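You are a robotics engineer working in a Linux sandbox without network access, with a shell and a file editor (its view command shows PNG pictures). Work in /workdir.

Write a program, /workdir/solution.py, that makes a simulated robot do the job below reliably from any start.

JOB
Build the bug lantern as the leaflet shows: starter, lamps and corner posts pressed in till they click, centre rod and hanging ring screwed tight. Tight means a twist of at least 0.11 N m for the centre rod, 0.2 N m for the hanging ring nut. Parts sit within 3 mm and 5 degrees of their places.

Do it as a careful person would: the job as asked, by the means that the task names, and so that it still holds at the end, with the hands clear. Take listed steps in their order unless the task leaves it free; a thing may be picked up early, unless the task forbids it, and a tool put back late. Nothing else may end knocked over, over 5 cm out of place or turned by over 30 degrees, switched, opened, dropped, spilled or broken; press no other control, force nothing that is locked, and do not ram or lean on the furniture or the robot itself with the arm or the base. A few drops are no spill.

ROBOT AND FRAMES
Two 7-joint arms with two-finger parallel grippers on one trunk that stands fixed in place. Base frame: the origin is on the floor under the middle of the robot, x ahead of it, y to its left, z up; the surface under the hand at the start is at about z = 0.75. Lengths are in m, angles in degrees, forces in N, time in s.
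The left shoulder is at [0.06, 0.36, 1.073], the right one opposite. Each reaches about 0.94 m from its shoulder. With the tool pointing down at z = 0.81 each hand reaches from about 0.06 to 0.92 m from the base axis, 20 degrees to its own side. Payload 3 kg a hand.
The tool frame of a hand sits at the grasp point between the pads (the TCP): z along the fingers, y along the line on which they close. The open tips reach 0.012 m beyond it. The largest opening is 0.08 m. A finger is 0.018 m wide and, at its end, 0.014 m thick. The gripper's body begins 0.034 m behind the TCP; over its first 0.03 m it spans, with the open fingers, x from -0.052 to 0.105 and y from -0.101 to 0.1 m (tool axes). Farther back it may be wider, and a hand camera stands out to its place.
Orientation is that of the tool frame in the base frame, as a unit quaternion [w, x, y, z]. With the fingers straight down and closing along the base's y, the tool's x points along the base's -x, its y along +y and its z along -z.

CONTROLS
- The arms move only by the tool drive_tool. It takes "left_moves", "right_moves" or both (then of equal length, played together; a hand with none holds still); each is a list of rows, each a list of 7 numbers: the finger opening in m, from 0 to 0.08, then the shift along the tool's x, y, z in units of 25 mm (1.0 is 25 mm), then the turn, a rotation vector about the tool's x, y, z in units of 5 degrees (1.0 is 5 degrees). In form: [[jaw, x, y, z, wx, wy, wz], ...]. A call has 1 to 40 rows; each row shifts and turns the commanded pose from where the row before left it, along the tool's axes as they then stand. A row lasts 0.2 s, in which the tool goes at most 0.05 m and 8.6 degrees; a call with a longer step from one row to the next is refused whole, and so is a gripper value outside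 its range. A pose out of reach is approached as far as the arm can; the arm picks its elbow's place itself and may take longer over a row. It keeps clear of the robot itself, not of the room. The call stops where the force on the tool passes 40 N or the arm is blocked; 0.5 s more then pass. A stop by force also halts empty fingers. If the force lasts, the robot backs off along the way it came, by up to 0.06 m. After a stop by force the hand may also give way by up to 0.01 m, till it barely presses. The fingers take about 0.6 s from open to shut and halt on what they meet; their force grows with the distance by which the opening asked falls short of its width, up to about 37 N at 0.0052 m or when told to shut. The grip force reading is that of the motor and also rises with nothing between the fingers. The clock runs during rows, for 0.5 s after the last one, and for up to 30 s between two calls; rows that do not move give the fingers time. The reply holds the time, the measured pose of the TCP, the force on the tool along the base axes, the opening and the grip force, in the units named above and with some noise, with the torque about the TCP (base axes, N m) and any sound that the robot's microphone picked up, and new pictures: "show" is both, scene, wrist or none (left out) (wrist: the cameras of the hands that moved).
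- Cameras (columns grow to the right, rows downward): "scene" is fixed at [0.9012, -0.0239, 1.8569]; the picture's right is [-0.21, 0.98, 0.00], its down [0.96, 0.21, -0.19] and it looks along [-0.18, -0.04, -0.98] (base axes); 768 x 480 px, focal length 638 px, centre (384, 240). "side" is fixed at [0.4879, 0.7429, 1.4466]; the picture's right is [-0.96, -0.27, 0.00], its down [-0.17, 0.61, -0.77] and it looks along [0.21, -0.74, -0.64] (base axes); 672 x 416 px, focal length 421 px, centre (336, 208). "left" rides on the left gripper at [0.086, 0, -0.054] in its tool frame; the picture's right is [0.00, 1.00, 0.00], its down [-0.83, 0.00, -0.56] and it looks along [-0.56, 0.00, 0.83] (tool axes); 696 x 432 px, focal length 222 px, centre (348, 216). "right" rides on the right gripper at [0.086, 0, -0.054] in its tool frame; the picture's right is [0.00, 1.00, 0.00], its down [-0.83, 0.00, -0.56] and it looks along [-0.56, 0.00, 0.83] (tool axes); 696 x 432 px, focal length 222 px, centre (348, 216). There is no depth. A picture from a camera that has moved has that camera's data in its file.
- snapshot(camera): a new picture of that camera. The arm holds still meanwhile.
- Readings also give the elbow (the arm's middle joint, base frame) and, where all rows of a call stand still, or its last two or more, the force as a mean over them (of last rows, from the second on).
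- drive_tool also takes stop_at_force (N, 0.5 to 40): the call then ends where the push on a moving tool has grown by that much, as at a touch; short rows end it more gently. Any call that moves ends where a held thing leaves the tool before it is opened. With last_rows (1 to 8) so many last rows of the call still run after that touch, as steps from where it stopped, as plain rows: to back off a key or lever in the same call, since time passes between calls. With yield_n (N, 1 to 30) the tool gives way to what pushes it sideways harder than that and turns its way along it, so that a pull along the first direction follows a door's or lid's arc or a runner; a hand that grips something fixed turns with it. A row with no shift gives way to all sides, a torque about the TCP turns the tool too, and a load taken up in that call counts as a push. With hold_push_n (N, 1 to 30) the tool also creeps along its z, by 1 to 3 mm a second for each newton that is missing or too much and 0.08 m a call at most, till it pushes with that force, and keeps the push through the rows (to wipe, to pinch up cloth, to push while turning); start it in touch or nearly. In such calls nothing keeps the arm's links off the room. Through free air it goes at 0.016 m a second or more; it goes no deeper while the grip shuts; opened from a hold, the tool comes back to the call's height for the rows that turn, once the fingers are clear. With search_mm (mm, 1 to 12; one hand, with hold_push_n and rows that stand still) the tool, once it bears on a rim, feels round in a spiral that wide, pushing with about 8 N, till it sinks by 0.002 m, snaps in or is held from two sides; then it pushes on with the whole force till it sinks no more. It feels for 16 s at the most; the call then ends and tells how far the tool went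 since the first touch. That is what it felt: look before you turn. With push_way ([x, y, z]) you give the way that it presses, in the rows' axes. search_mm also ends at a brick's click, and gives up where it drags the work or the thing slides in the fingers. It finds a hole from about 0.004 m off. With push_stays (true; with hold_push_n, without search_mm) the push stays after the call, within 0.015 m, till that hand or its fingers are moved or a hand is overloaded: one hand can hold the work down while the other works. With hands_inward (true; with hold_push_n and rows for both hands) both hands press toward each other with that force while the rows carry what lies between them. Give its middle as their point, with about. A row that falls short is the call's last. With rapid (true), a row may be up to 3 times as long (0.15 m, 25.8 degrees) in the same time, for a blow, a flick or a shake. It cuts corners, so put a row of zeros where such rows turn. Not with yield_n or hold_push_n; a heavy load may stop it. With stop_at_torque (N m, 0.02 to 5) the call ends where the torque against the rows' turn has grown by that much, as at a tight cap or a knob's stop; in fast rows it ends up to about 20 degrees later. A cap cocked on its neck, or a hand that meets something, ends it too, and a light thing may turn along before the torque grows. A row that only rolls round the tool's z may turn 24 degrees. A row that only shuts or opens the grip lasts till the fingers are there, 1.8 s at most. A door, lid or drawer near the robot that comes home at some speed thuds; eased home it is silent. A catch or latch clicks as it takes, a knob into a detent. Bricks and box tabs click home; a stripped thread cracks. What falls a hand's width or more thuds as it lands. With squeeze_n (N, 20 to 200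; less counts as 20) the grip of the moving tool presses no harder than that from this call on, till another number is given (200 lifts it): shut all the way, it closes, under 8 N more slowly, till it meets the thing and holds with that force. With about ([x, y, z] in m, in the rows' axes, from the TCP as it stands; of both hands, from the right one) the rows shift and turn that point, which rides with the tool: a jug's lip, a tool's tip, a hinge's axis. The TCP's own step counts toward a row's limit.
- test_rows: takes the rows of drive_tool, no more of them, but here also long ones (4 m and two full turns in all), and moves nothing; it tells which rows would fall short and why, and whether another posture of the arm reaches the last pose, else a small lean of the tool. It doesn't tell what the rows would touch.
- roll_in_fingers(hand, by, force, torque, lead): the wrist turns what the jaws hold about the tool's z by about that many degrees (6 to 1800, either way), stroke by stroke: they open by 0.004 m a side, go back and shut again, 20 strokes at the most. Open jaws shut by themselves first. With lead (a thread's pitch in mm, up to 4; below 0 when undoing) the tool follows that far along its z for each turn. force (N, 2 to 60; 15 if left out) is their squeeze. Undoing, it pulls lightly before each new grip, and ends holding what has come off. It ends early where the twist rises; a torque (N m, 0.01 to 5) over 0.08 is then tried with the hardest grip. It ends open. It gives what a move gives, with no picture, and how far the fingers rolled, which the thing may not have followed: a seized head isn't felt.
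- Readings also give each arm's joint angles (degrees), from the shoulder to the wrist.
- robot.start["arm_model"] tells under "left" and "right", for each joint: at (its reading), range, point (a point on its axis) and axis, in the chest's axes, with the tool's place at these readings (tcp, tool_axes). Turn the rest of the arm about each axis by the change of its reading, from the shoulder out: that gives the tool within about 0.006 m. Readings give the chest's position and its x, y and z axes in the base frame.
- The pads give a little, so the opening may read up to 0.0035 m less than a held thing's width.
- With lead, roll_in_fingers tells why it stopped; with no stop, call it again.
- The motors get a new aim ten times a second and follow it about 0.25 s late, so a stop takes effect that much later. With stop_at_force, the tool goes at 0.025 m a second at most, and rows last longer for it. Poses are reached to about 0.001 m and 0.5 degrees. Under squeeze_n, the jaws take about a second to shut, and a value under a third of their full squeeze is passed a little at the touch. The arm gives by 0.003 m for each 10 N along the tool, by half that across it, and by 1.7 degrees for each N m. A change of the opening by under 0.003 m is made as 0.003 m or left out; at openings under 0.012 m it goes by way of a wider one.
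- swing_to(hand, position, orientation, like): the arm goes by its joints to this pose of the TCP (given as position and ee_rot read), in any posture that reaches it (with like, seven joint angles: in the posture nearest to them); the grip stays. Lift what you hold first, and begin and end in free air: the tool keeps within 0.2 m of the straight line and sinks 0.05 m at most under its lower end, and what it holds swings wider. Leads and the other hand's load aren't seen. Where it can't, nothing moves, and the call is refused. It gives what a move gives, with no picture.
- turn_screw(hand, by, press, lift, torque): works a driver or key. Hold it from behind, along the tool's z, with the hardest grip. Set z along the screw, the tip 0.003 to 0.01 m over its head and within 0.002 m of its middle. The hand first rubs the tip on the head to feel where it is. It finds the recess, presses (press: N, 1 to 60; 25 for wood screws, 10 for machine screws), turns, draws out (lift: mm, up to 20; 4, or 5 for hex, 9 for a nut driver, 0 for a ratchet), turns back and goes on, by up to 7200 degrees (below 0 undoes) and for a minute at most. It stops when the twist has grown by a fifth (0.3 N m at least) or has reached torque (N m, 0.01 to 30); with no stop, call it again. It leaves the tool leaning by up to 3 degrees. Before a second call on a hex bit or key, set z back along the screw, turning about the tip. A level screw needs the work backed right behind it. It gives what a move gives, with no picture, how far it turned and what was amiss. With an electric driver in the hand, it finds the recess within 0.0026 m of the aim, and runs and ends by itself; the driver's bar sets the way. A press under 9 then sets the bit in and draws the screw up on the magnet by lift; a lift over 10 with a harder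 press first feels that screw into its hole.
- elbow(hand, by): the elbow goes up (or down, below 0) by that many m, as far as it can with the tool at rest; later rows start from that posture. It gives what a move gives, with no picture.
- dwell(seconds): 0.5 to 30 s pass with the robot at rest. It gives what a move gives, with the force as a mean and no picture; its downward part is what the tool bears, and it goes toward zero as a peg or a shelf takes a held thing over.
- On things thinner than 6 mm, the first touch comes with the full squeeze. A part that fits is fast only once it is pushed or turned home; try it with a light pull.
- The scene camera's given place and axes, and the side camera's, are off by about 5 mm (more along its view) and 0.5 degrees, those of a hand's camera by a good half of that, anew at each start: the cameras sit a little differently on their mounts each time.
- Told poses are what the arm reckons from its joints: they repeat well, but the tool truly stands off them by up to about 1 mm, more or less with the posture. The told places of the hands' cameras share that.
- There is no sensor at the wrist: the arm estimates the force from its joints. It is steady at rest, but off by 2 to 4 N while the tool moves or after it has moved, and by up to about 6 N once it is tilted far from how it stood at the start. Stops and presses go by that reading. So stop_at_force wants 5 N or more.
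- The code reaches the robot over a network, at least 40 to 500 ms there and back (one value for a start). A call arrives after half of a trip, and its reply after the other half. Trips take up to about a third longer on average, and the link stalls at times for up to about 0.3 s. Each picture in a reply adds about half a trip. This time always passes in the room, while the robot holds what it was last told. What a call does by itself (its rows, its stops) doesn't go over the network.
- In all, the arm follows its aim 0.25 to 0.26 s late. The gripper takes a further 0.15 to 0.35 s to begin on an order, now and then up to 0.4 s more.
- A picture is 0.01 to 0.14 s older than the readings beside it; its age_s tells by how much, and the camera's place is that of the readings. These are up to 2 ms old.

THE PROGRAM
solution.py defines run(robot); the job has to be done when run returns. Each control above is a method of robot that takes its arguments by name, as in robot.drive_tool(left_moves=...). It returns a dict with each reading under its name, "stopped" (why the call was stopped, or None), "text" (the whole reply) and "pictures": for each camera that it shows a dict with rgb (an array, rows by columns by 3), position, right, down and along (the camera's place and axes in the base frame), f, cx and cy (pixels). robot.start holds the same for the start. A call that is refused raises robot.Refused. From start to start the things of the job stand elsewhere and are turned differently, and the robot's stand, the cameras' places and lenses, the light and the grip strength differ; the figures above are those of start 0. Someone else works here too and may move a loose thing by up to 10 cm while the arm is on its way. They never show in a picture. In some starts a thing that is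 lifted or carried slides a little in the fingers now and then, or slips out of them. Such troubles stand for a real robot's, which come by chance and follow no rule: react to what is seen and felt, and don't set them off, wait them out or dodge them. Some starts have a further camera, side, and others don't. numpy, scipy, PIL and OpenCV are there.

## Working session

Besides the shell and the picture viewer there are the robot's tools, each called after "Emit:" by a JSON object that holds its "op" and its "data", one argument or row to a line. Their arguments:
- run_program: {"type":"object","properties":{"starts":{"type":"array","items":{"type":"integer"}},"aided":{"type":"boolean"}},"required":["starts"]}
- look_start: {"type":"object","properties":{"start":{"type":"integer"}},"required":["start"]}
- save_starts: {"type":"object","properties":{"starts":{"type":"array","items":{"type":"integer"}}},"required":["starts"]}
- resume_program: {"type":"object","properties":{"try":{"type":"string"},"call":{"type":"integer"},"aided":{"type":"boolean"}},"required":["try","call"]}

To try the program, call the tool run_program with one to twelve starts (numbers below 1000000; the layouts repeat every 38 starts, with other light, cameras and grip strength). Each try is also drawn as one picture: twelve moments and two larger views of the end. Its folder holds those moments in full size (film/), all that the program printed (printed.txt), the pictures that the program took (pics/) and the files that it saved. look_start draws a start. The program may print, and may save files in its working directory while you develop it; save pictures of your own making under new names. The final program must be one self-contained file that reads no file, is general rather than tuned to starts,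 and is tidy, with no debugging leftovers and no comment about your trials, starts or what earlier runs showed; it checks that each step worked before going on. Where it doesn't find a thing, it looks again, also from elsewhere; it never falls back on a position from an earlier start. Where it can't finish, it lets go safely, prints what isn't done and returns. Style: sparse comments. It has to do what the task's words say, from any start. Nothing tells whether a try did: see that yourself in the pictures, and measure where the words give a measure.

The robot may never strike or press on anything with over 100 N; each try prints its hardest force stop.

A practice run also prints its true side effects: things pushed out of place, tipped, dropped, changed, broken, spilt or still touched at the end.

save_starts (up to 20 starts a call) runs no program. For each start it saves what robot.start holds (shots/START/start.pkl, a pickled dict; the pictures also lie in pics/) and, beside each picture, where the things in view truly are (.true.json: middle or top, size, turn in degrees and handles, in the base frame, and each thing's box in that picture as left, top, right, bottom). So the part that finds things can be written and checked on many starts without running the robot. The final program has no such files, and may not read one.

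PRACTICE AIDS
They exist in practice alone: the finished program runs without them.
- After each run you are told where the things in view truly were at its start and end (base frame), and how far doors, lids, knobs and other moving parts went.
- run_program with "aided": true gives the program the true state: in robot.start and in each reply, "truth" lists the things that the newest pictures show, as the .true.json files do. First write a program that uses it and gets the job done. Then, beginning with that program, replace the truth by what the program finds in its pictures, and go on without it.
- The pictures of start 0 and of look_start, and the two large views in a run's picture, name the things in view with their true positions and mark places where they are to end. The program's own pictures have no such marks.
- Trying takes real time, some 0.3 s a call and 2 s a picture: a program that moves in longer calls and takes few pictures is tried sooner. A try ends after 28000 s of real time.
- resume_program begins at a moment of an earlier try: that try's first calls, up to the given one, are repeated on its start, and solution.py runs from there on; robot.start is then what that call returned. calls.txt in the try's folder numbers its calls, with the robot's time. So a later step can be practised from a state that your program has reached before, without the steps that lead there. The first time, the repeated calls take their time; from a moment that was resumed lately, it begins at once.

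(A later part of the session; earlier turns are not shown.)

```bash
cd /workdir; cat src/e_plan.py
```

```text
# ---------------------------------------------------------------- planning

THREAD, PITCH = 6.0, 1.0
FIRST_TURN, STROKE, NUDGE = 60.0, 180.0, 20.0
FREE_RUN = 360 * THREAD / PITCH - NUDGE
HOVER, BEARING = 55.0, 2.5


@dataclass(eq=False)
class Thing:
    """Its place is in the frame of its holder (a hand or another thing) if it has one; None while it is lost."""
    kind: Kind
    place: np.ndarray = None
    holder: object = None
    done: bool = False
    fallen: bool = False
    turned: float = 0.0
    twists: tuple = ()

    @property
    def pose(self):
        return self.place if self.holder is None else self.holder.pose @ self.place

    @property
    def known(self):
        return self.place is not None and (not isinstance(self.holder, Thing) or self.holder.known)

    @property
    def tight(self):
        """Whether the last twists that it took show it to be tight; the fewer they are, the more they must show."""
        return any(np.mean(self.twists[-n:]) > self.kind.tight * (1 + 0.55 / np.sqrt(n)) for n in range(2, len(self.twists) + 1))

    def put(self, pose, holder=None):
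        self.holder, self.place = holder, pose if holder is None else inv(holder.pose) @ pose


@dataclass(eq=False)
class Grip:
    """tool is the tool's pose in the part's frame. The jaws come at it turned by skew, and square it up as they shut;
    they stand wider than the part by `spare`. With a scoop the tool first goes through those poses. With a drag
    (x, y, angle) the fingertips only press on the part."""
    tool: np.ndarray
    spot: Spot
    cost: float
    skew: float = 0.0
    spare: float = 12.0
    scoop: tuple = ()
    drag: tuple = None

    def at(self, pose):
        tool = pose @ (self.scoop[0] if self.scoop else self.tool)
        return spun(tool, tool[:3, 3], Z, self.skew) if self.skew else tool

    @property
    def opening(self):
        return min(80.0, self.spot.width + self.spare + abs(self.skew) / 2.5)

    @property
    def release(self):
        return self.spot.width + 6


@dataclass(eq=False)
class Placing:
    """seat is the part's pose in the holder's frame; the hand lets go when the part is `early` mm above it."""
    holder: Thing
    seat: np.ndarray
    early: float
    cost: float


@functools.cache
def hand_volume(gap):
    """The boxes of the fingers and those of the rest of the hand."""
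    fingers = np.array(FINGER_BOXES) + [0, 0, gap / 2, gap / 2, 0, 0]
    return np.vstack([fingers, fingers[:, [0, 1, 3, 2, 4, 5]] * [1, 1, -1, -1, 1, 1]]), np.array(HAND_BOXES) + [-2, 2] * 3


def room(points, tool, gap, most=12.0):
    """How far the hand at this pose stays from the points, up to `most`."""
    local = tool[:3, :3].T.astype(np.float32) @ points.T - (tool[:3, 3] @ tool[:3, :3]).astype(np.float32)[:, None]
    local = local[:, (local[2] < 11 + most) & (abs(local[0]) < 116 + most) & (abs(local[1]) < 106 + most)]
    fingers, body = hand_volume(round(gap))
    for boxes, p in ((fingers, local[:, abs(local[0]) < 10 + most]), (body, local[:, local[2] < most - 32])):
        x, y, z = (np.maximum(boxes[:, 2 * k, None] - p[k], p[k] - boxes[:, 2 * k + 1, None]) for k in range(3))
        most = np.maximum(np.maximum(x, y), z).min(initial=most)
    return float(most)


def headroom(tool, gap):
    """The heights of the fingers and of the rest of the hand above the table."""
    return [(boxes.reshape(-1, 3, 2) * tool[2, :3, None]).min(2).sum(1).min() + tool[2, 3] - TABLE for boxes in hand_volume(round(gap))]


def pointing(target, way, lean):
    """A pose at the target whose camera and wrist lie toward the horizontal direction `way`."""
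    return shift(target) @ turn(Z, np.degrees(np.arctan2(way[1], way[0]))) @ turn(Y, lean) @ turn(X, 180)


def dragged(tool, move):
    """The stages of a shift along x and y with a turn about the tool, as transforms in the base frame."""
    return [shift(s * move[0], s * move[1], 0) @ spun(UP, tool[:3, 3], Z, s * move[2]) for s in np.arange(1, 9) / 8]


def all_grips(kind, pose=UP):
    level = np.cross(Z, pose[:3, 2]) @ pose[:3, :3]
    levelled = turn(Z, np.degrees(np.arctan2(level[1], level[0])) if np.linalg.norm(level) > 0.3 else 0)
    leans = [turn(Y, lean) @ turn(X, 180) for lean in (*range(-180, 180, 15), -127, -53, -10, 10, 53, 127)]
    return [Grip(shift(spot.x, 0, spot.z) @ (levelled if spot.spins is ROUND else UP) @ spin @ lean, spot, spot.cost)
            for spot in kind.spots for spin in spot.spins for lean in leans]


def scoop(edge, span, depth, first, last, floor):
    """How to raise a plate's edge on one pad, that reaches `depth` past it, while the hand leans from `first` to `last`.
    The edge's frame has y along the plate's upper normal and z toward the opposite edge. Returns the tool's poses and
    the opening."""
    slope = angle_between(edge[:3, 2], Z) - 90
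    sink = np.clip(apply(edge, [0, 0, span])[2] - floor, 0, 20) * (slope < 45)
    rise, askew = max(0, 80 - last - slope), np.radians(np.clip(90 - slope - first, 0, 80))
    opening, poses = min(80, max(18, (8 + depth * np.sin(askew)) / np.cos(askew))), []
    for s in np.linspace(0, 1, 7):
        raised = above(edge, -s * sink) @ shift(0, 0, span) @ turn(X, s * rise) @ shift(0, 0, -span)
        lean = first + min(1, 2 * s) * (last - first)
        poses.append(raised @ turn(X, max(0, 90 - slope - s * rise - lean)) @ shift(0, opening / 2, depth - 10))
    inward = np.r_[unit(poses[0][:2, 1]), 0]
    return [shift(-(4 + depth / 3) * inward) @ poses[0]] + [shift(2 * inward) @ T for T in poses], opening


def standing(kind, grip, leeway):
    """How the part has to be tilted for the hand to stand it up with this grip; None if that cannot be done.
    With leeway the hand may let go so much higher, and lean so much farther."""
    for tilt in (0, kind.rights):
        pose = turn(unit(np.cross(Z, grip.tool[:3, 2])), tilt)
        tool = above(pose, TABLE - apply(pose, kind.shape.skin)[:, 2].min()) @ grip.tool
        fingers, body = headroom(tool, grip.release)
        if angle_between(tool[:3, 2], -Z) < 56 + leeway and max(2 - fingers, 8 - body) < leeway:
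            return pose
    return None


class Planner:
    def __init__(self, hands, things):
        self.hands, self.things, self.failed, self.middle = hands, things, [], 0.0
        self.base, self.rack, self.tray, self.leaflet, *self.parts = things

    def other(self, hand):
        return self.hands[hand is self.hands[0]]

    def bodies(self, *without):
        return [(t.kind.shape, t.pose) for t in self.things if t.known and t not in without and t.holder not in without]

    def has_failed(self, hand, pose):
        """Whether the hand has come to grief at this pose, or over it."""
        return any(h is hand and np.linalg.norm((T - pose)[:2, 3]) + apart(T, pose)[1] < 8 and -5 < (T - pose)[2, 3] < 130
                   for h, T in self.failed)

    def strain(self, hand, tools, gaps, points, stroke=0.0, lean=64.0):
        """How awkward each pose is for the hand, coming down from above; infinite where it cannot be done."""
        leans = angle_between(tools[:, :3, 2], -Z)
        costs, upright = np.full(len(tools), np.inf), np.flatnonzero(leans < lean)
        if not len(upright):
            return costs
        keys = np.c_[tools[upright].reshape(-1, 16), gaps[upright]].round(2) + 0.0
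        _, first, back = np.unique(keys, axis=0, return_index=True, return_inverse=True)
        poses, gaps = tools[upright[first]], gaps[upright[first]]
        joints, miss = hand.arm.solve(poses)
        end, balls = joints[:, 6] - hand.side * stroke, hand.arm.knuckles(joints)
        links = np.minimum(cKDTree(points).query(balls, distance_upper_bound=LINK + 30)[0], balls[..., 2] - TABLE).min(1) - LINK
        margin = np.minimum(joints - hand.arm.low, hand.arm.high - joints)
        found = np.maximum(0, [15, 15, 15, 22, 15, 15, 15] - margin).sum(1) / 7 + abs(joints[:, 6] - hand.joints[6]) / 500
        found += np.maximum(0, -hand.side * poses[:, 1, 3] - 120) / 20
        found[(miss > 1) | (links < 0) | (end < hand.arm.low[6]) | (end > hand.arm.high[6])] = np.inf
        near = points[np.linalg.norm(points[:, :2] - poses[:, :2, 3].mean(0), axis=1) < 330]
        for i in np.flatnonzero(found < np.inf):
            fingers, body = headroom(poses[i], gaps[i])
            free = 0.0 if fingers < 1 or self.has_failed(hand, poses[i]) else min(body, 12.0)
            for height in (0, 14, 40):
                free = room(near, above(poses[i], height), gaps[i], free) if free > 0.5 else free
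            found[i] += 6 / (free + 0.5) + 12 / (links[i] + 4) if free > 0.5 else np.inf
        costs[upright] = found[back.ravel()] + leans[upright] / 30 + np.maximum(0, leans[upright] - 50) / 5
        return costs

    @staticmethod
    def floor(part, pose):
        return apply(pose, part.kind.shape.skin)[:, 2].min() - TABLE

    def reaches(self, part, skews=(18, -18, 30, -30)):
        """The grips on a resting part that come from above with level jaws and keep off its support."""
        pose, floor, grips = part.pose, self.floor(part, part.pose), []
        slant, extras, spares = (0.3, (0, 4, 8), (12, 6)) if part.fallen else (0.14, (0, 4), (12,))
        for grip in all_grips(part.kind.fallen if part.fallen else part.kind, pose):
            tool = pose @ grip.tool
            if tool[2, 2] < -0.45 and abs(tool[2, 1]) < slant:
                finger = headroom(tool, grip.opening)[0]
                lift = max(0, floor + 2.2 - finger)
                turns = (0, *skews) if grip.spot.amid and abs(pose[2, 2]) < 0.2 else (0,)
                grips += [Grip(inv(pose) @ above(tool, lift + extra), grip.spot,
                               grip.cost + extra ** 2 / 12 + (skew / 9) ** 2 + (12 - spare) / 2, skew, spare)
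                          for extra, skew, spare in itertools.product(extras if finger < floor + 8 else (0,), turns, spares)
                          if lift + extra < 14]
        return grips

    def scoops(self, hand, part):
        """Grips that begin with a finger slipped under an edge of a fallen plate."""
        pose, shape, grips = part.pose, part.kind.shape, []
        half, normal = shape.high.max(0) - shape.middle, pose[:3, 1] * np.sign(pose[2, 1])
        for (k, j), sign in itertools.product(((0, 2), (2, 0)), (1, -1)):
            inward = sign * pose[:3, k]
            rim = frame(apply(pose, shape.middle) - half[k] * inward - 1.5 * normal, np.cross(normal, inward), normal, inward)
            if rim[2, 2] > 0.15 or abs(rim[2, 0]) > 0.4:
                continue
            for along, depth, (first, last), spin in itertools.product(
                    np.linspace(-1, 1, 15) * (half[j] + 2), (12, 9, 6), ((22, 42), (22, 30), (15, 30), (8, 8)), HALVES):
                edge = rim @ shift(along, 0, 0)
                path, opening = scoop(edge, 2 * half[k], depth, first, last, TABLE + 4)
                cost = abs(along) / 15 + max(0, abs(along) + 9 - half[j]) + (12 - depth) / 1.5 + (22 - first) / 2 + (42 - last) / 12
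                grips.append(Grip(inv(pose) @ edge @ shift(0, 1.5, depth - 7) @ spin, Spot(along, 0, 3, HALVES), cost,
                                  spare=opening - 3, scoop=tuple(inv(pose) @ T @ spin for T in path)))
        grips = self.ranked(hand, grips, part)
        stages = np.reshape([pose @ g.scoop[i] for g in grips for i in (1, 3, 5, 7)], (-1, 4, 4))
        costs = self.strain(hand, stages, np.repeat([g.opening for g in grips], 4), skin_of(self.bodies(part)))
        return [replace(g, cost=(g.cost + c) / 2 + 8) for g, c in zip(grips, costs.reshape(-1, 4).max(1)) if c < np.inf]

    @staticmethod
    def touches(part):
        """Ways to set the fingertips on the back of a lying part: close together at its foot, or apart along it."""
        pose, shape, grips = part.pose, part.kind.shape, []
        skin, sideways = apply(pose, shape.skin), unit(np.cross(pose[:3, 2], Z))
        for (z, gap), yaw in itertools.product(((12, 4), (61, 20), (78, 20)), range(0, 360, 30)):
            askew, point, way = abs(wrap(yaw, 180)), apply(pose, [0, 0, z]), apply(turn(Z, yaw), sideways)
            if abs(pose[2, 2]) < 0.3 and not part.kind.plate and z < 2 * shape.middle[2] and (gap < 10 or askew < 45):
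                top = skin[np.linalg.norm((skin - point)[:, :2], axis=1) < gap / 2 + 18, 2].max()
                grips += [Grip(inv(pose) @ pointing([*(point - short * way)[:2], top + 3], way, -lean) @ shift(8.75, 0, -10),
                               Spot(0, z, gap - 12, [yaw]), 55 + short + abs(lean - 45) / 5 + askew / 45)
                          for lean in (10, 30, 45, 52) for short in (0, 4, 8)]
        return grips

    def drags(self, hand, part):
        """Ways to drag a part that lies beyond any grip to where it can be gripped, or at least toward there."""
        start, points, skin = part.pose, skin_of(self.bodies(part)), apply(part.pose, part.kind.shape.skin[::8])
        tree = cKDTree(points[points[:, 2] > TABLE + self.floor(part, start) + 2, :2])
        least = np.minimum(8, tree.query(skin[:, :2])[0].min() + np.linspace(-0.5, 6, 8))
        right, left = self.tray.pose[1, 3] - 230, self.rack.pose[1, 3] + 230

        def hardship(T):
            ends = (apply(T @ start, np.outer([0.25, 1.75], part.kind.shape.middle)) - hand.arm.points[0])[:, :2]
            remote = np.maximum(np.linalg.norm(ends, axis=1), 750) - 100 * abs(unit(ends) @ (T @ start)[:2, 2])
            return remote.min() - np.minimum(tree.query(apply(T, skin)[:, :2])[0], 35).mean()

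        touches, found, now = {}, [], hardship(UP)
        for touch in self.ranked(hand, self.touches(part), part):
            touches.setdefault((touch.spot.z, *touch.spot.spins), touch)
        for touch in list(touches.values())[:6]:
            tool = start @ touch.tool
            moves = RNG.uniform([-70, -90, -70], [30, 90, 70], (150, 3)) * RNG.uniform(0.4, 1, (150, 3))
            if part.fallen:
                moves[::2] = moves[::2] * RNG.uniform(0, 0.4, (75, 1)) + RNG.uniform(-110, 110, (75, 1)) * np.r_[start[:2, 2], 0]
            stages = np.array([dragged(tool, move) for move in moves])
            swept = skin @ stages[..., :2, :3].swapaxes(2, 3) + stages[..., None, :2, 3]
            clear = (tree.query(swept)[0].min(2) > least).all(1)
            clear &= abs(swept[:, -1, :, 1] - (left + right) / 2).max(1) < max(left - right, np.ptp([left, right, *skin[:, 1]])) / 2
            clear &= hand.arm.solve(stages[:, -1] @ tool, hand.arm.solve(tool[None])[0])[1] < 1
            moves, stages = moves[clear], stages[clear]
            tools = (stages[:, 1::3] @ above(tool, -3 - BEARING)).reshape(-1, 4, 4)
            costs = self.strain(hand, tools, np.full(len(tools), touch.opening), points)
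            found += [(replace(touch, cost=touch.cost + cost / 2 + np.linalg.norm(move) / 40, drag=tuple(move)), T, now - hardship(T))
                      for move, T, cost in zip(moves, stages[:, -1], costs.reshape(-1, 3).max(1)) if cost < np.inf]
        ways, onward = [], self.prospects(hand, part, self.reaches(part)) if found else []
        for way, T, gain in sorted(found, key=lambda f: f[0].cost - f[2] / 3)[:30]:
            part.put(T @ start)
            ways += [replace(way, cost=way.cost + g.cost / 4) for g in self.ranked(hand, onward, part)[:1]]
            ways += [replace(way, cost=way.cost + 100 - gain / 3)] if gain > 8 else []
        part.put(start)
        return ways

    def ranked(self, hand, grips, part, stroke=0.0):
        """Those of the grips that the hand can take on the part, easiest first."""
        costs = self.strain(hand, np.reshape([g.at(part.pose) for g in grips], (-1, 4, 4)),
                            np.array([g.opening for g in grips]), skin_of(self.bodies()), stroke)
        others = skin_of(self.bodies(part))
        return sorted((replace(g, cost=g.cost + c) for g, c in zip(grips, costs)
                       if c < np.inf and room(others, g.at(part.pose), g.spot.width, 1) > 0), key=lambda g: g.cost)

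    def picks(self, hand, part):
        return self.ranked(hand, self.reaches(part), part) + (self.scoops(hand, part) if part.fallen and part.kind.plate else [])

    def vacancies(self, kind, holder):
        """The free seats or slots for a part of this kind, in the holder's frame."""
        seats = kind.seats if holder is self.base else SLOTS.get((holder.kind.name, kind.name), ())
        taken = [t.place[:3, 3] for t in self.things if t.holder is holder]
        return [seat for seat in seats if all(np.linalg.norm(seat[:3, 3] - p) > 12 for p in taken)]

    def placings(self, hand, part, grips, holder, seats=None):
        """For each grip, the easiest way to set the part into a free seat of the base or the rack, or None."""
        kind = part.kind
        seats = seats or [seat @ S for seat in self.vacancies(kind, holder) for S in kind.turns]
        ways = list(itertools.product(seats, (0, 4, 7) if kind.shape is GRID else (0,)))
        if not ways or not grips:
            return [None] * len(grips)
        gaps, points = np.repeat([g.release for g in grips], len(ways)), skin_of(self.bodies(part))
        poses, tools = np.array([above(holder.pose @ seat, early) for seat, early in ways]), np.array([g.tool for g in grips])
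        costs = np.max([self.strain(hand, (poses @ turn(Z, -angle) @ tools[:, None]).reshape(-1, 4, 4), gaps, points, lean=kind.lean)
                        for angle in (0, FIRST_TURN)[:1 + (kind.fastening == 'screw')]], 0).reshape(len(grips), -1)
        far_first = [-0.01, 0.04 * hand.side * (kind.shape is LAMP), 0]
        costs += [3 + early / 7 + holder.pose[:3, :3] @ seat[:3, 3] @ far_first for seat, early in ways]
        if kind.fastening == 'press':
            costs += np.maximum(0, angle_between(abs(tools[:, :3, 2]), Z) - 20)[:, None] / 2
            costs[np.linalg.norm(tools[:, :2, 3], axis=1) > 7] = np.inf
        return [Placing(holder, *ways[row.argmin()], row.min()) if row.min() < np.inf else None for row in costs]

    def prospects(self, hand, part, grips):
        """The grips, costed by what follows: a seat, the other hand, standing the part up or just turning it round."""
        def detour(grip):
            if part.kind.long and abs(grip.tool[2, 2]) < 0.4:
                return 16
            return 25 if standing(part.kind, grip, 2) is not None else 50 + angle_between(grip.at(part.pose)[:3, 2], -Z) / 5

        return [replace(g, cost=g.cost + (p.cost if p else detour(g)))
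                for g, p in zip(grips, self.placings(hand, part, grips, self.base)) if p or part.holder is None]

    def apart_on(self, giver, grip):
        """Whether the other hand can come to this grip on the held part, and the giver draw back, without touching."""
        held, opening = giver.grip.tool, giver.grip.opening
        givers, takers = (skin_of([(BODY, T)] + finger_bodies(T, gap)) for T, gap in ((held, opening), (grip.tool, grip.opening)))
        return room(giver.part.kind.shape.skin, grip.tool, grip.opening) > 2 and all(
            min(room(givers, grip.tool @ shift(0, 0, -back), grip.opening), room(takers, held @ shift(0, 0, -back), opening)) > 9
            for back in (0, 25, 50))

    def meeting(self, giver):
        """The other hand's grip and the part's pose in which to hand the held part over; None if there are none."""
        taker, part, held = self.other(giver), giver.part, giver.grip.tool
        grips = [replace(g, tool=S @ g.tool) for g in all_grips(part.kind) if part.kind.long and g.tool[2, 2] < -0.99 and g.cost < 10
                 for S in {S[2, 2] > 0: S for S in part.kind.turns}.values()]
        grips = [g for g in grips if abs(g.tool[:3, 2] @ held[:3, 2]) < 0.65 and self.apart_on(giver, g)]
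        ways = []
        for grip, placing in zip(grips, self.placings(taker, part, grips, self.base)):
            y, z = unit(giver.side * (grip.tool - held)[:3, 2]), -unit((grip.tool + held)[:3, 2])
            between = frame((grip.tool + held)[:3, 3] / 2, np.cross(y, z), y, z)
            ways += [(replace(grip, cost=grip.cost + placing.cost), shift(x, self.middle, TABLE + 330) @ turn(Z, yaw) @ inv(between))
                     for x in (580, 680) for yaw in (0, 25, -25) if placing]
        if not ways:
            return None
        poses, tools, points = np.array([T for _, T in ways]), np.array([g.tool for g, _ in ways]), skin_of(self.bodies(part))
        costs = [g.cost for g, _ in ways] + sum(
            self.strain(hand, poses @ T @ shift(0, 0, -back), np.full(len(ways), 80), points) / 2
            for hand, T in ((giver, held), (taker, tools)) for back in (0, 90))
        return ways[costs.argmin()] if costs.min() < np.inf else None

    def choose_pick(self, parts):
        """The part, hand and grip that lead to a seat most easily."""
        pairs = list(itertools.product(parts, self.hands))
        ways = [(part, hand, g) for part, hand in pairs for g in self.prospects(hand, part, self.picks(hand, part))]
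        if all(g.cost > 50 for _, _, g in ways):
            ways += [(part, hand, g) for part, hand in pairs if part.holder is None for g in self.drags(hand, part)]
        if not ways:
            self.failed.clear()
            raise Setback(f'there is no way to take the {parts[0].kind.name}')
        return min(ways, key=lambda way: way[2].cost)

    def grounded(self, thing, pose, within=5.0, tilt=8.0):
        """The pose set down flat on the table or in the tray beneath it, if it is nearly so."""
        shape = thing.kind.shape
        middle = apply(pose, shape.middle)
        up = max(((pose @ S)[:3, :3] @ rest[2, :3] for rest in thing.kind.rests for S in thing.kind.turns), key=lambda up: up[2])
        if angle_between(up, Z) < tilt:
            pose = spun(pose, middle, unit(np.cross(up, Z)), angle_between(up, Z))
        in_tray = thing in self.parts and any((abs(apply(inv(t.pose), middle)[:2]) < [124, 164]).all()
                                              for t in (self.rack, self.tray) if t.known)
        drop = apply(pose, shape.skin)[:, 2].min() - TABLE - 4 * in_tray
        return above(pose, -drop * (drop < within))

    def free_places(self, hand, rest, points):
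        """Poses like the given one, in every yaw, in which the hand can lay its part clear of everything, with costs."""
        part, shape, tree = hand.part, hand.part.kind.shape, cKDTree(points[points[:, 2] > TABLE + 6, :2])
        (x, right, _), left = self.tray.pose[:3, 3], self.rack.pose[1, 3]
        sites = np.array(list(itertools.product(x + np.arange(shape.radius - 100, 200, 12), np.arange(right - 144, left + 145, 12), [TABLE])))
        far = np.maximum(np.linalg.norm((sites - hand.arm.points[0])[:, :2], axis=1) - 700, 0)
        for yaw in range(0, 360, 20):
            lying, poses = turn(Z, yaw) @ shift(-apply(rest, shape.middle)) @ rest, []
            free = tree.query(sites[:, None, :2] + apply(lying, shape.skin[::len(shape.skin) // 40])[:, :2])[0].min(1)
            merit = np.where((free > 9) & (far < 150), np.minimum(free, 45) - far / 5 + 6 * RNG.random(len(sites)), -np.inf)
            while len(poses) < 10 and merit.max() > -np.inf:
                site = sites[merit.argmax()]
                merit[np.linalg.norm(sites - site, axis=1) < 45] = -np.inf
                T = self.grounded(part, shift(site) @ lying, 100)
                fingers, body = headroom(T @ hand.grip.tool, hand.grip.release)
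                poses.append(above(T, max(0, self.floor(part, T) + 2 - fingers, 8 - body)))
            costs = self.strain(hand, np.reshape(poses, (-1, 4, 4)) @ hand.grip.tool, np.full(len(poses), hand.grip.release), points)
            yield from [(T, cost) for T, cost in zip(poses, costs) if cost < np.inf][:3]

    def laying(self, hand):
        """The pose in which to set the held part down so that it is easiest to go on from there."""
        part, points = hand.part, skin_of(self.bodies(hand.part))
        held, best = part.place, (np.inf, None)
        for rest in () if part.kind.plate else (hand.source, standing(part.kind, hand.grip, 7)):
            onward = {}
            for pose, cost in [] if rest is None else list(self.free_places(hand, rest, points)):
                part.put(self.grounded(part, pose, 100, 30))
                onward = onward or {h: self.prospects(h, part, self.reaches(part, ())) for h in self.hands}
                after = [g.cost for h in self.hands for g in self.ranked(h, onward[h], part)]
                best = min(best, (cost / 2 + min(after, default=100) + RNG.random(), pose), key=lambda way: way[0])
        part.place, part.holder = held, hand
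        return best[1]

    def wrench(self, part, spot, leans, span):
        """The hand and grip for turning a started part through the span."""
        grips = [Grip(shift(0, 0, spot.z) @ spin @ turn(Y, lean) @ turn(X, 180), spot, 0.0) for spin in spot.spins for lean in leans]
        ends, ways = part.pose @ turn(Z, -span) @ np.array([g.tool for g in grips]), []
        for hand in self.hands:
            costs = self.strain(hand, ends, np.full(len(ends), grips[0].opening), skin_of(self.bodies(part)))
            costs += apart(hand.pose, part.pose)[0] / 200
            ways += [(hand, g) for g in self.ranked(hand, [replace(g, cost=c) for g, c in zip(grips, costs)], part, span)]
        if all(g.cost == np.inf for _, g in ways):
            self.failed.clear()
            raise Setback(f'there is no way to turn the {part.kind.name}')
        return min(ways, key=lambda way: way[1].cost)

    def arm_room(self, hand, poses, joints, stance=None):
        """How far the hand and its arm stay from the other one, as that stands or at the given pose and joint angles."""
        other = self.other(hand)
        pose, angles = stance or (other.pose, other.joints)
        load = [(other.part.kind.shape, other.part.pose)] if other.part else []
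        points = skin_of([(BODY, pose)] + finger_bodies(pose, other.gap) + load)[::4]
        mine, theirs = hand.arm.knuckles(joints).reshape(-1, 3), other.arm.knuckles(angles[None])[0]
        hand_to_arm = min(room(theirs.astype(np.float32), T, 80, 100 + LINK) for T in poses) - LINK
        arm_to_arm = np.linalg.norm(mine[:, None] - theirs, axis=2).min() - 2 * LINK
        if hand.part:
            carried = skin_of([(hand.part.kind.shape, T @ hand.part.place) for T in poses])[::5]
            hand_to_arm = min(hand_to_arm, room(carried, pose, 80, 100))
        return min(hand_to_arm, arm_to_arm, cKDTree(points).query(mine)[0].min() - LINK,
                   *[room(points, T, 80, 100) for T in poses])

    def route(self, hand, goal, berth=35.0):
        """Poses that lead up, across and down to the goal, clear of everything; None if there are none."""
        points = skin_of(self.bodies(*[h.part for h in self.hands if h.part]))
        tree, load = cKDTree(points), apply(hand.part.place, hand.part.kind.shape.skin[::3]) if hand.part else np.zeros((1, 3))
        for level in max(hand.pose[2, 3], goal[2, 3]) + np.arange(0, 260, 25):
            a, b = (above(T, level - T[2, 3]) for T in (hand.pose, goal))
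            first, last = hand.arm.solve(a[None], hand.joints), hand.arm.solve(b[None])
            steps = np.linspace(0, 1, 60)[:, None]
            joints = first[0] + steps * (last[0] - first[0])
            poses = hand.arm.forward(joints)[0]
            ends = [untwist(inv(P) @ T) * (miss < 2) for P, T, miss in ((poses[0], a, first[1]), (poses[-1], b, last[1]))]
            poses = np.array([P @ twist(ends[0] + s * (ends[1] - ends[0])) for P, s in zip(poses, steps)])
            length = np.r_[0, np.cumsum([max(np.divide(apart(*pair), (44, 8))) for pair in zip(poses, poses[1:])])]
            keep = np.searchsorted(length, np.linspace(0, length[-1], int(1.25 * length[-1]) + 2) - 1e-9)
            poses, joints = poses[keep], joints[keep]
            if (tree.query(np.vstack([apply(T, load) for T in poses]), distance_upper_bound=30)[0].min() > 22
                    and tree.query(hand.arm.knuckles(joints), distance_upper_bound=LINK + 30)[0].min() > LINK + 15
                    and all(room(points, T, 80, 20) >= 20 for T in poses)):
                joints = np.vstack([joints, hand.arm.solve(goal[None], joints[-1])[0]])
                return [*poses, goal] if self.arm_room(hand, [*poses[1:], goal], joints[1:]) > berth else None
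        return None
```

```bash
cd /workdir; sed -n 1,330p src/f_job.py
```

```text
# ---------------------------------------------------------------- the job

STEPS = {'centre rod': 1, 'starter': 1, 'lamp': 2, 'wire grid': 2, 'corner post': 4, 'guard panel': 4, 'roof': 1,
         'hanging ring': 1}
AREA, TRAY_AREA, LEAFLET_AREA = (560, 1000, -600, 640), (620, 860, -500, 600), (880, 1150, -300, 400)
LOOKOUTS = ((650, 280), (800, 330), (730, 90))

# How far a part may have slid in the fingers, along and round the tool's axes: hardly, a little, a lot.
SLIDES = ([1.2, 0.4, 1.2, 0.6, 1.2, 0.6], [4, 0.7, 6, 1, 7, 1], [6, 2, 8, 6, 14, 8])


def around(pose):
    x, y = pose[:2, 3]
    return x - 150, x + 150, y - 150, y + 150


class Job(Planner):
    def __init__(self, robot):
        names = ['base', 'rack', 'tray', 'leaflet'] + [name for name, count in STEPS.items() for _ in range(count)]
        super().__init__([Hand(robot, 'left'), Hand(robot, 'right')], [Thing(KINDS[name]) for name in names])
        self.robot, self.wholes, self.shaken = robot, {}, False
        for (holder, name), slots in SLOTS.items():
            for part, slot in zip(self.all(name), slots):
                part.holder, part.place = getattr(self, holder), slot

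    def all(self, name):
        return [part for part in self.parts if part.kind.name == name]

    # ------------------------------------------------------------ seeing

    def whole(self, thing):
        """The thing's kind, with whatever stands in it as part of its shape."""
        contents = [(part.kind.shape, part.place) for part in self.parts if part.holder is thing]
        key = [place.tobytes() for _, place in contents]
        if contents and self.wholes.get(thing, (None,))[0] != key:
            self.wholes[thing] = key, replace(thing.kind, shape=joined([(thing.kind.shape, UP)] + contents))
        return self.wholes[thing][1] if contents else thing.kind.fallen if thing.fallen else thing.kind

    def look(self, hand):
        view = hand.look()
        view.blockers += self.other(hand).bodies()
        log_view(self, hand, view)  # dev
        return view

    def refit(self, thing, views):
        """Corrects the pose of a resting thing from the pictures. Returns how well it shows there."""
        pose, credit = track(self.whole(thing), thing.pose, views, self.bodies(thing))
        log_fit(self, thing, pose, credit)  # dev
        if credit > CREDIT:
            thing.put(self.grounded(thing, pose, 4, 3) if thing.fallen else pose)
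        return credit

    def showing(self, part, views):
        """How well a part shows in its seat or slot."""
        credit = max(settle(part.kind, part.pose, [view], self.bodies(part), 1.2, 1.2, 0.8)[1] for view in views)
        note('  showing', part.kind.name, '%.2f' % credit, versus(part.kind, part.pose))  # dev
        return credit

    def seek(self, thing, views, region=AREA, least=CREDIT, tries=3):
        """Searches the pictures for a thing that shows better than `least`. Returns whether it was found."""
        kind, others = self.whole(thing), self.bodies(thing)
        rivals = [self.rack, self.tray] if thing in (self.rack, self.tray) else self.all(kind.name)
        taken, best = [t.pose for t in rivals if t is not thing and t.known], (None, least)
        homes = [(holder, seat) for holder in (self.base, self.rack, self.tray) if thing.fallen for seat in self.vacancies(kind, holder)]
        hints = [holder.pose @ seat for holder, seat in homes] + ([thing.pose] if thing.fallen and thing.known else [])
        hints = [T for T in hints if region[2] < T[1, 3] < region[3]]
        for _ in range(tries):
            pose, credit = search(kind, views, region, others, taken, hints)
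            if pose is not None and thing is self.base:
                A, B = sorted((pose @ S for S in HALVES), key=lambda T: thing.known and apart(T, thing.pose)[1])
                about_turn = contrast(kind.shape, A, B, views, others) < -0.25 * thing.known
                pose, credit = settle(kind, B if about_turn else A, views, others, 1)
            log_fit(self, thing, pose, credit, 'seek')  # dev
            best = (pose, credit) if credit > best[1] else best
            if best[1] > GOOD + 0.05:
                break
        if best[0] is None:
            return False
        upright = max((best[0] @ S for S in kind.turns), key=lambda T: round(T[2, 2], 1))
        thing.put(upright if thing.fallen else self.grounded(thing, upright))
        self.refit(thing, views)
        for holder, slot in homes:
            if holder is not self.base and alike(kind, thing.pose, holder.pose @ slot, 7, 16):
                thing.holder, thing.place, thing.fallen = holder, slot, False
        return True

    def look_from(self, hand, x, y, height=240, way=-X):
        shoulder = hand.arm.points[0][:2]
        reach = np.array([x, y]) - shoulder
        hand.jaw = hand.jaw if hand.part else 80
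        self.travel(hand, pointing([*(shoulder + reach * min(1, 725 / np.linalg.norm(reach))), TABLE + height], way, 0))
        return self.look(hand)

    def look_round(self, offset=0.0):
        views = []
        for hand in self.hands:
            if not hand.part:
                views += [self.look_from(hand, x + offset, self.middle + hand.side * (y + offset)) for x, y in LOOKOUTS]
                self.park(hand)
        return views

    def survey(self):
        first = [View(self.robot.start['pictures'][hand.name], hand.camera, hand.gap) for hand in self.hands]
        for view in first:
            calibrate([view])
        if self.seek(self.base, first, tries=1):
            self.middle = self.base.pose[1, 3]
        views = self.look_round() + first
        if not self.seek(self.base, views):
            self.require(self.base)
        for hand in self.hands:
            calibrate([view for view in views if view.source is hand.camera], self.base.pose)
        self.refit(self.base, views)
        log_mounts(self)  # dev
        roof, = self.all('roof')
        self.seek(roof, views)
        for thing in (self.rack, self.tray):
            if not self.seek(thing, views, TRAY_AREA):
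                self.require(thing)
        self.middle = (self.rack.pose[1, 3] + self.tray.pose[1, 3]) / 2
        self.seek(self.leaflet, views, LEAFLET_AREA)
        loose = [roof] + self.all('lamp') + self.all('starter') + self.all('hanging ring')
        for part in [part for part in loose if not self.seek(part, views)]:
            self.find(part)

    def tune(self, hand):
        """Calibrates the hand's camera on the base, seen from all round."""
        x, y = self.base.pose[:2, 3]
        views = [self.look_from(hand, x, y, height, way) for way, height in ((-X, 190), (Y, 120), (X, 190), (-Y, 120))
                 if hand.arm.solve(pointing([x, y, TABLE + height], way, 0)[None])[1][0] < 1]
        self.confirm(self.base, views[-1:])
        calibrate(views, self.base.pose)
        log_mounts(self)  # dev
        self.park(hand)

    def look_about(self, hand, thing):
        x, y = thing.pose[:2, 3]
        stands = [(-40, -70, -X), (30, 70, -X), (-20, 20, hand.side * Y), (-20, -20, -hand.side * Y)]
        return [self.look_from(hand, x + dx, y + dy, 240, way) for dx, dy, way in stands[:4 if thing.fallen else 2]]

    def find(self, thing, least=CREDIT):
        """Looks for a thing round its last place, and then all over the table. Returns whether it was found."""
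        if thing.known:
            hand = min(self.hands, key=lambda h: (bool(h.part), h.side * (self.middle - thing.pose[1, 3])))
            if self.seek(thing, self.look_about(hand, thing), around(thing.pose), max(least, GOOD - 0.1)):
                return True
        return any(self.seek(thing, self.look_round(offset), AREA, least) for offset in (-30, 30))

    def require(self, thing):
        if not self.find(thing):
            thing.place = None if thing in self.parts else thing.place
            raise Missing(f'the {thing.kind.name} is nowhere to be seen')

    def look_again(self, part):
        """Finds a part afresh. One that stood in a slot or seat is taken to be there unless it shows elsewhere."""
        holder, place, part.fallen = part.holder, part.place, part.holder is None and part in self.parts
        self.require(holder or part)
        x, y = part.pose[:2, 3]
        if holder and self.showing(part, [self.look_from(self.hands[int(y < self.middle)], x, y, 270)]) < GOOD:
            part.fallen = True
            if not self.find(part, GOOD) or alike(part.kind, part.pose, holder.pose @ place, 7, 10):
                part.holder, part.place, part.fallen = holder, place, False

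    def confirm(self, thing, views):
        """Makes sure that a thing is still where it was seen, and finds it if it is not."""
        outer = thing.holder or thing
        before, credit = outer.pose, self.refit(outer, views)
        if credit < GOOD or (thing is not outer and self.showing(thing, views) < GOOD):
            if not self.seek(outer, views, around(before), max(CREDIT, credit + 0.05), 1) and credit < CREDIT:
                self.require(outer)
                raise Setback(f'the {outer.kind.name} was not where it had been')
        if not alike(outer.kind, before, outer.pose, 15, 15):
            raise Setback(f'the {outer.kind.name} had moved')

    def sight(self, hand, views):
        """Measures how the part lies in the fingers."""
        part, best = hand.part, (0.15, hand.part.pose, 0)
        shape, others = part.kind.shape, self.bodies(part)
        for k, sigma in enumerate(SLIDES):
            if k < 2 or best[0] < 0.45:
                pose, quality, _ = fit(shape, hand.pose @ hand.taken, views, others, sigma, hand.pose)
                log_sight(self, hand, k, pose, quality)  # dev
                best = max(best, (quality - 0.05 * k, pose, k), key=lambda f: f[0])
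        part.put(best[1], hand)
        hand.taken = part.place if best[2] else hand.taken
        hand.grip = replace(hand.grip, tool=inv(part.place))

    def register(self, view, thing):
        """Corrects the view's own pose so that it shows the thing where the other hand's camera saw it."""
        seen, credit = settle(self.whole(thing), thing.pose, [view], self.bodies(thing), 1.5, 0.5)
        note('  watcher', untwist(inv(thing.pose) @ seen), round(credit, 2))  # dev
        if credit > CREDIT:
            view.tool = thing.pose @ inv(seen) @ view.tool

    def measure(self, hand, watcher, holder):
        """Measures the held part and its future holder against each other."""
        own, *side = (self.look(h) for h in (hand, watcher) if h)
        if hand.part.kind.shape is ROOF:  # it hides the lantern from its own hand's camera
            self.sight(hand, [own])
            for view in side:
                self.register(view, hand.part)
                self.confirm(holder, [view])
        else:
            self.confirm(holder, [own])
            for view in side:
                self.register(view, holder)
            self.sight(hand, [own] + side)

    # ------------------------------------------------------------ moving

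    def travel(self, hand, goal):
        path = self.route(hand, goal)
        if path is None:
            self.park(self.other(hand))
            path = self.route(hand, goal)
        if path is None:
            self.failed.append((hand, goal))
            raise Setback(f'the {hand.name} hand has no free way')
        hand.move(*path, still=2)
        if apart(hand.pose, goal)[0] > 6:
            hand.swing(goal)

    def park(self, hand):
        path = self.route(hand, pointing([500, self.middle / 2 + hand.side * 500, TABLE + 290], -X, 0), 0.0)
        if path:
            hand.move(*path)

    def watcher(self, worker, goals):
        """Brings the other hand's camera to where it sees the lantern from the side. Returns that hand, or None."""
        hand, centre = self.other(worker), self.base.pose[:3, 3]
        ways = [apply(turn(Z, -hand.side * angle), -X) for angle in (60, 85, 35, 110)]
        stands = [pointing(centre + r * way + 200 * Z, way, 30) for r in (230, 290) for way in ways]
        work, crosswise = worker.arm.solve(np.array(goals), worker.joints)[0], unit(goals[0][:2, 1])

        def drawback(stand):
            offset = (stand[:3, 3] - centre)[:2]
            return 0.5 / (abs(unit(offset) @ crosswise) + 0.2) + np.linalg.norm(offset) / 200 + 0.3 * (apart(stand, hand.pose)[0] > 25)

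        for stand in sorted(stands, key=drawback):
            joints, miss = hand.arm.solve(stand[None])
            if miss[0] < 1 and self.arm_room(worker, goals, work, (stand, joints[0])) > 35:
                if apart(stand, hand.pose)[0] < 25:
                    return hand
                path = self.route(hand, stand)
                if path:
                    hand.jaw = 80
                    hand.move(*path, still=2)
                    return hand
        self.park(hand)
        return None

    # ------------------------------------------------------------ taking

    def hover(self, hand, part, grip):
        over = above(grip.at(part.pose), HOVER)
        hand.jaw = 80 if room(skin_of(self.bodies()), over, 80) > 8 else grip.opening
        self.travel(hand, over)
        return self.look(hand)

    def approach(self, hand, part, grip):
        log_pick(self, hand, part, grip)  # dev
        views = [self.hover(hand, part, grip)]
        if part.holder is None and track(self.whole(part), part.pose, views, self.bodies(part))[1] < GOOD + 0.05:
            views = self.look_about(hand, part) + [self.hover(hand, part, grip)]
        self.confirm(part, views)

    @staticmethod
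    def shut_on(hand, grip):
        """Shuts the jaws. Returns whether they stand as far apart as the part is wide."""
        hand.open(0)
        width = grip.spot.width
        return max(0.55 * width, width - 4.2) < hand.gap < width + 1.8 + abs(grip.skew) / 6 + 6 * bool(grip.scoop)

    @staticmethod
    def take(hand, part, grip, goal):
        error = twist(untwist(inv(hand.pose) @ goal) * [1, 0, 1, 0, 1, 0])
        hand.source, hand.taken = part.pose, error @ inv(grip.tool)
        hand.part, hand.grip = part, Grip(inv(hand.taken), grip.spot, 0.0)
        part.place, part.holder, part.fallen = hand.taken, hand, False

    def seize(self, hand, part, grip):
        goal, name = grip.at(part.pose), part.kind.name
        if not self.ranked(hand, [grip], part):
            raise Setback(f'the {name} lies otherwise than it seemed to')
        self.failed.append((hand, goal))
        if hand.falls_short([above(goal, 45), goal]):
            raise Setback(f'the {name} is out of reach')
        hand.open(grip.opening)
        hand.move(above(goal, 45))
        arrived = hand.lower(goal, 0, 2.5, 8) < 2.5
        if arrived and grip.scoop:
            *path, goal = (part.pose @ T for T in grip.scoop[1:])
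            hand.move(*path, goal, stride=6)
        if not (arrived and self.shut_on(hand, grip)):
            note('bad grip', hand.jaw, hand.gap)  # dev
            hand.open(grip.opening)
            hand.lift(HOVER)
            self.look_again(part)
            raise Setback(f'the jaws missed the {name}')
        self.failed.pop()
        self.take(hand, part, grip, goal)

    def hand_over(self, giver, grip, pose):
        taker, part, back = self.other(giver), giver.part, shift(0, 0, -90)
        note('HAND OVER', part.kind.name, giver.name, grip_text(grip), brief(pose))  # dev
        self.travel(giver, pose @ giver.grip.tool)
        self.sight(giver, [self.look(giver)])
        taker.jaw, path = 80, self.route(taker, part.pose @ grip.tool @ back, 15)
        self.failed.append((taker, pose @ grip.tool))
        if path is None:
            raise Setback(f'the {taker.name} hand has no free way')
        taker.move(*path, still=2)
        self.sight(giver, [self.look(giver), self.look(taker)])
        goal = part.pose @ grip.tool
        if not self.apart_on(giver, grip):
            raise Setback(f'the {part.kind.name} has shifted in the fingers')
        taker.open(grip.opening)
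        taker.move(goal @ shift(0, 0, -35))
        if taker.move(goal, stop_at_force=10) or not self.shut_on(taker, grip):
            taker.open(grip.opening)
            taker.move(goal @ back)
            raise Setback(f'the {taker.name} hand missed the {part.kind.name}')
        self.failed.pop()
        self.take(taker, part, grip, goal)
        taker.source, giver.part = giver.source, None
        giver.open(giver.grip.opening)
        giver.move(giver.pose @ back)
        self.park(giver)
```

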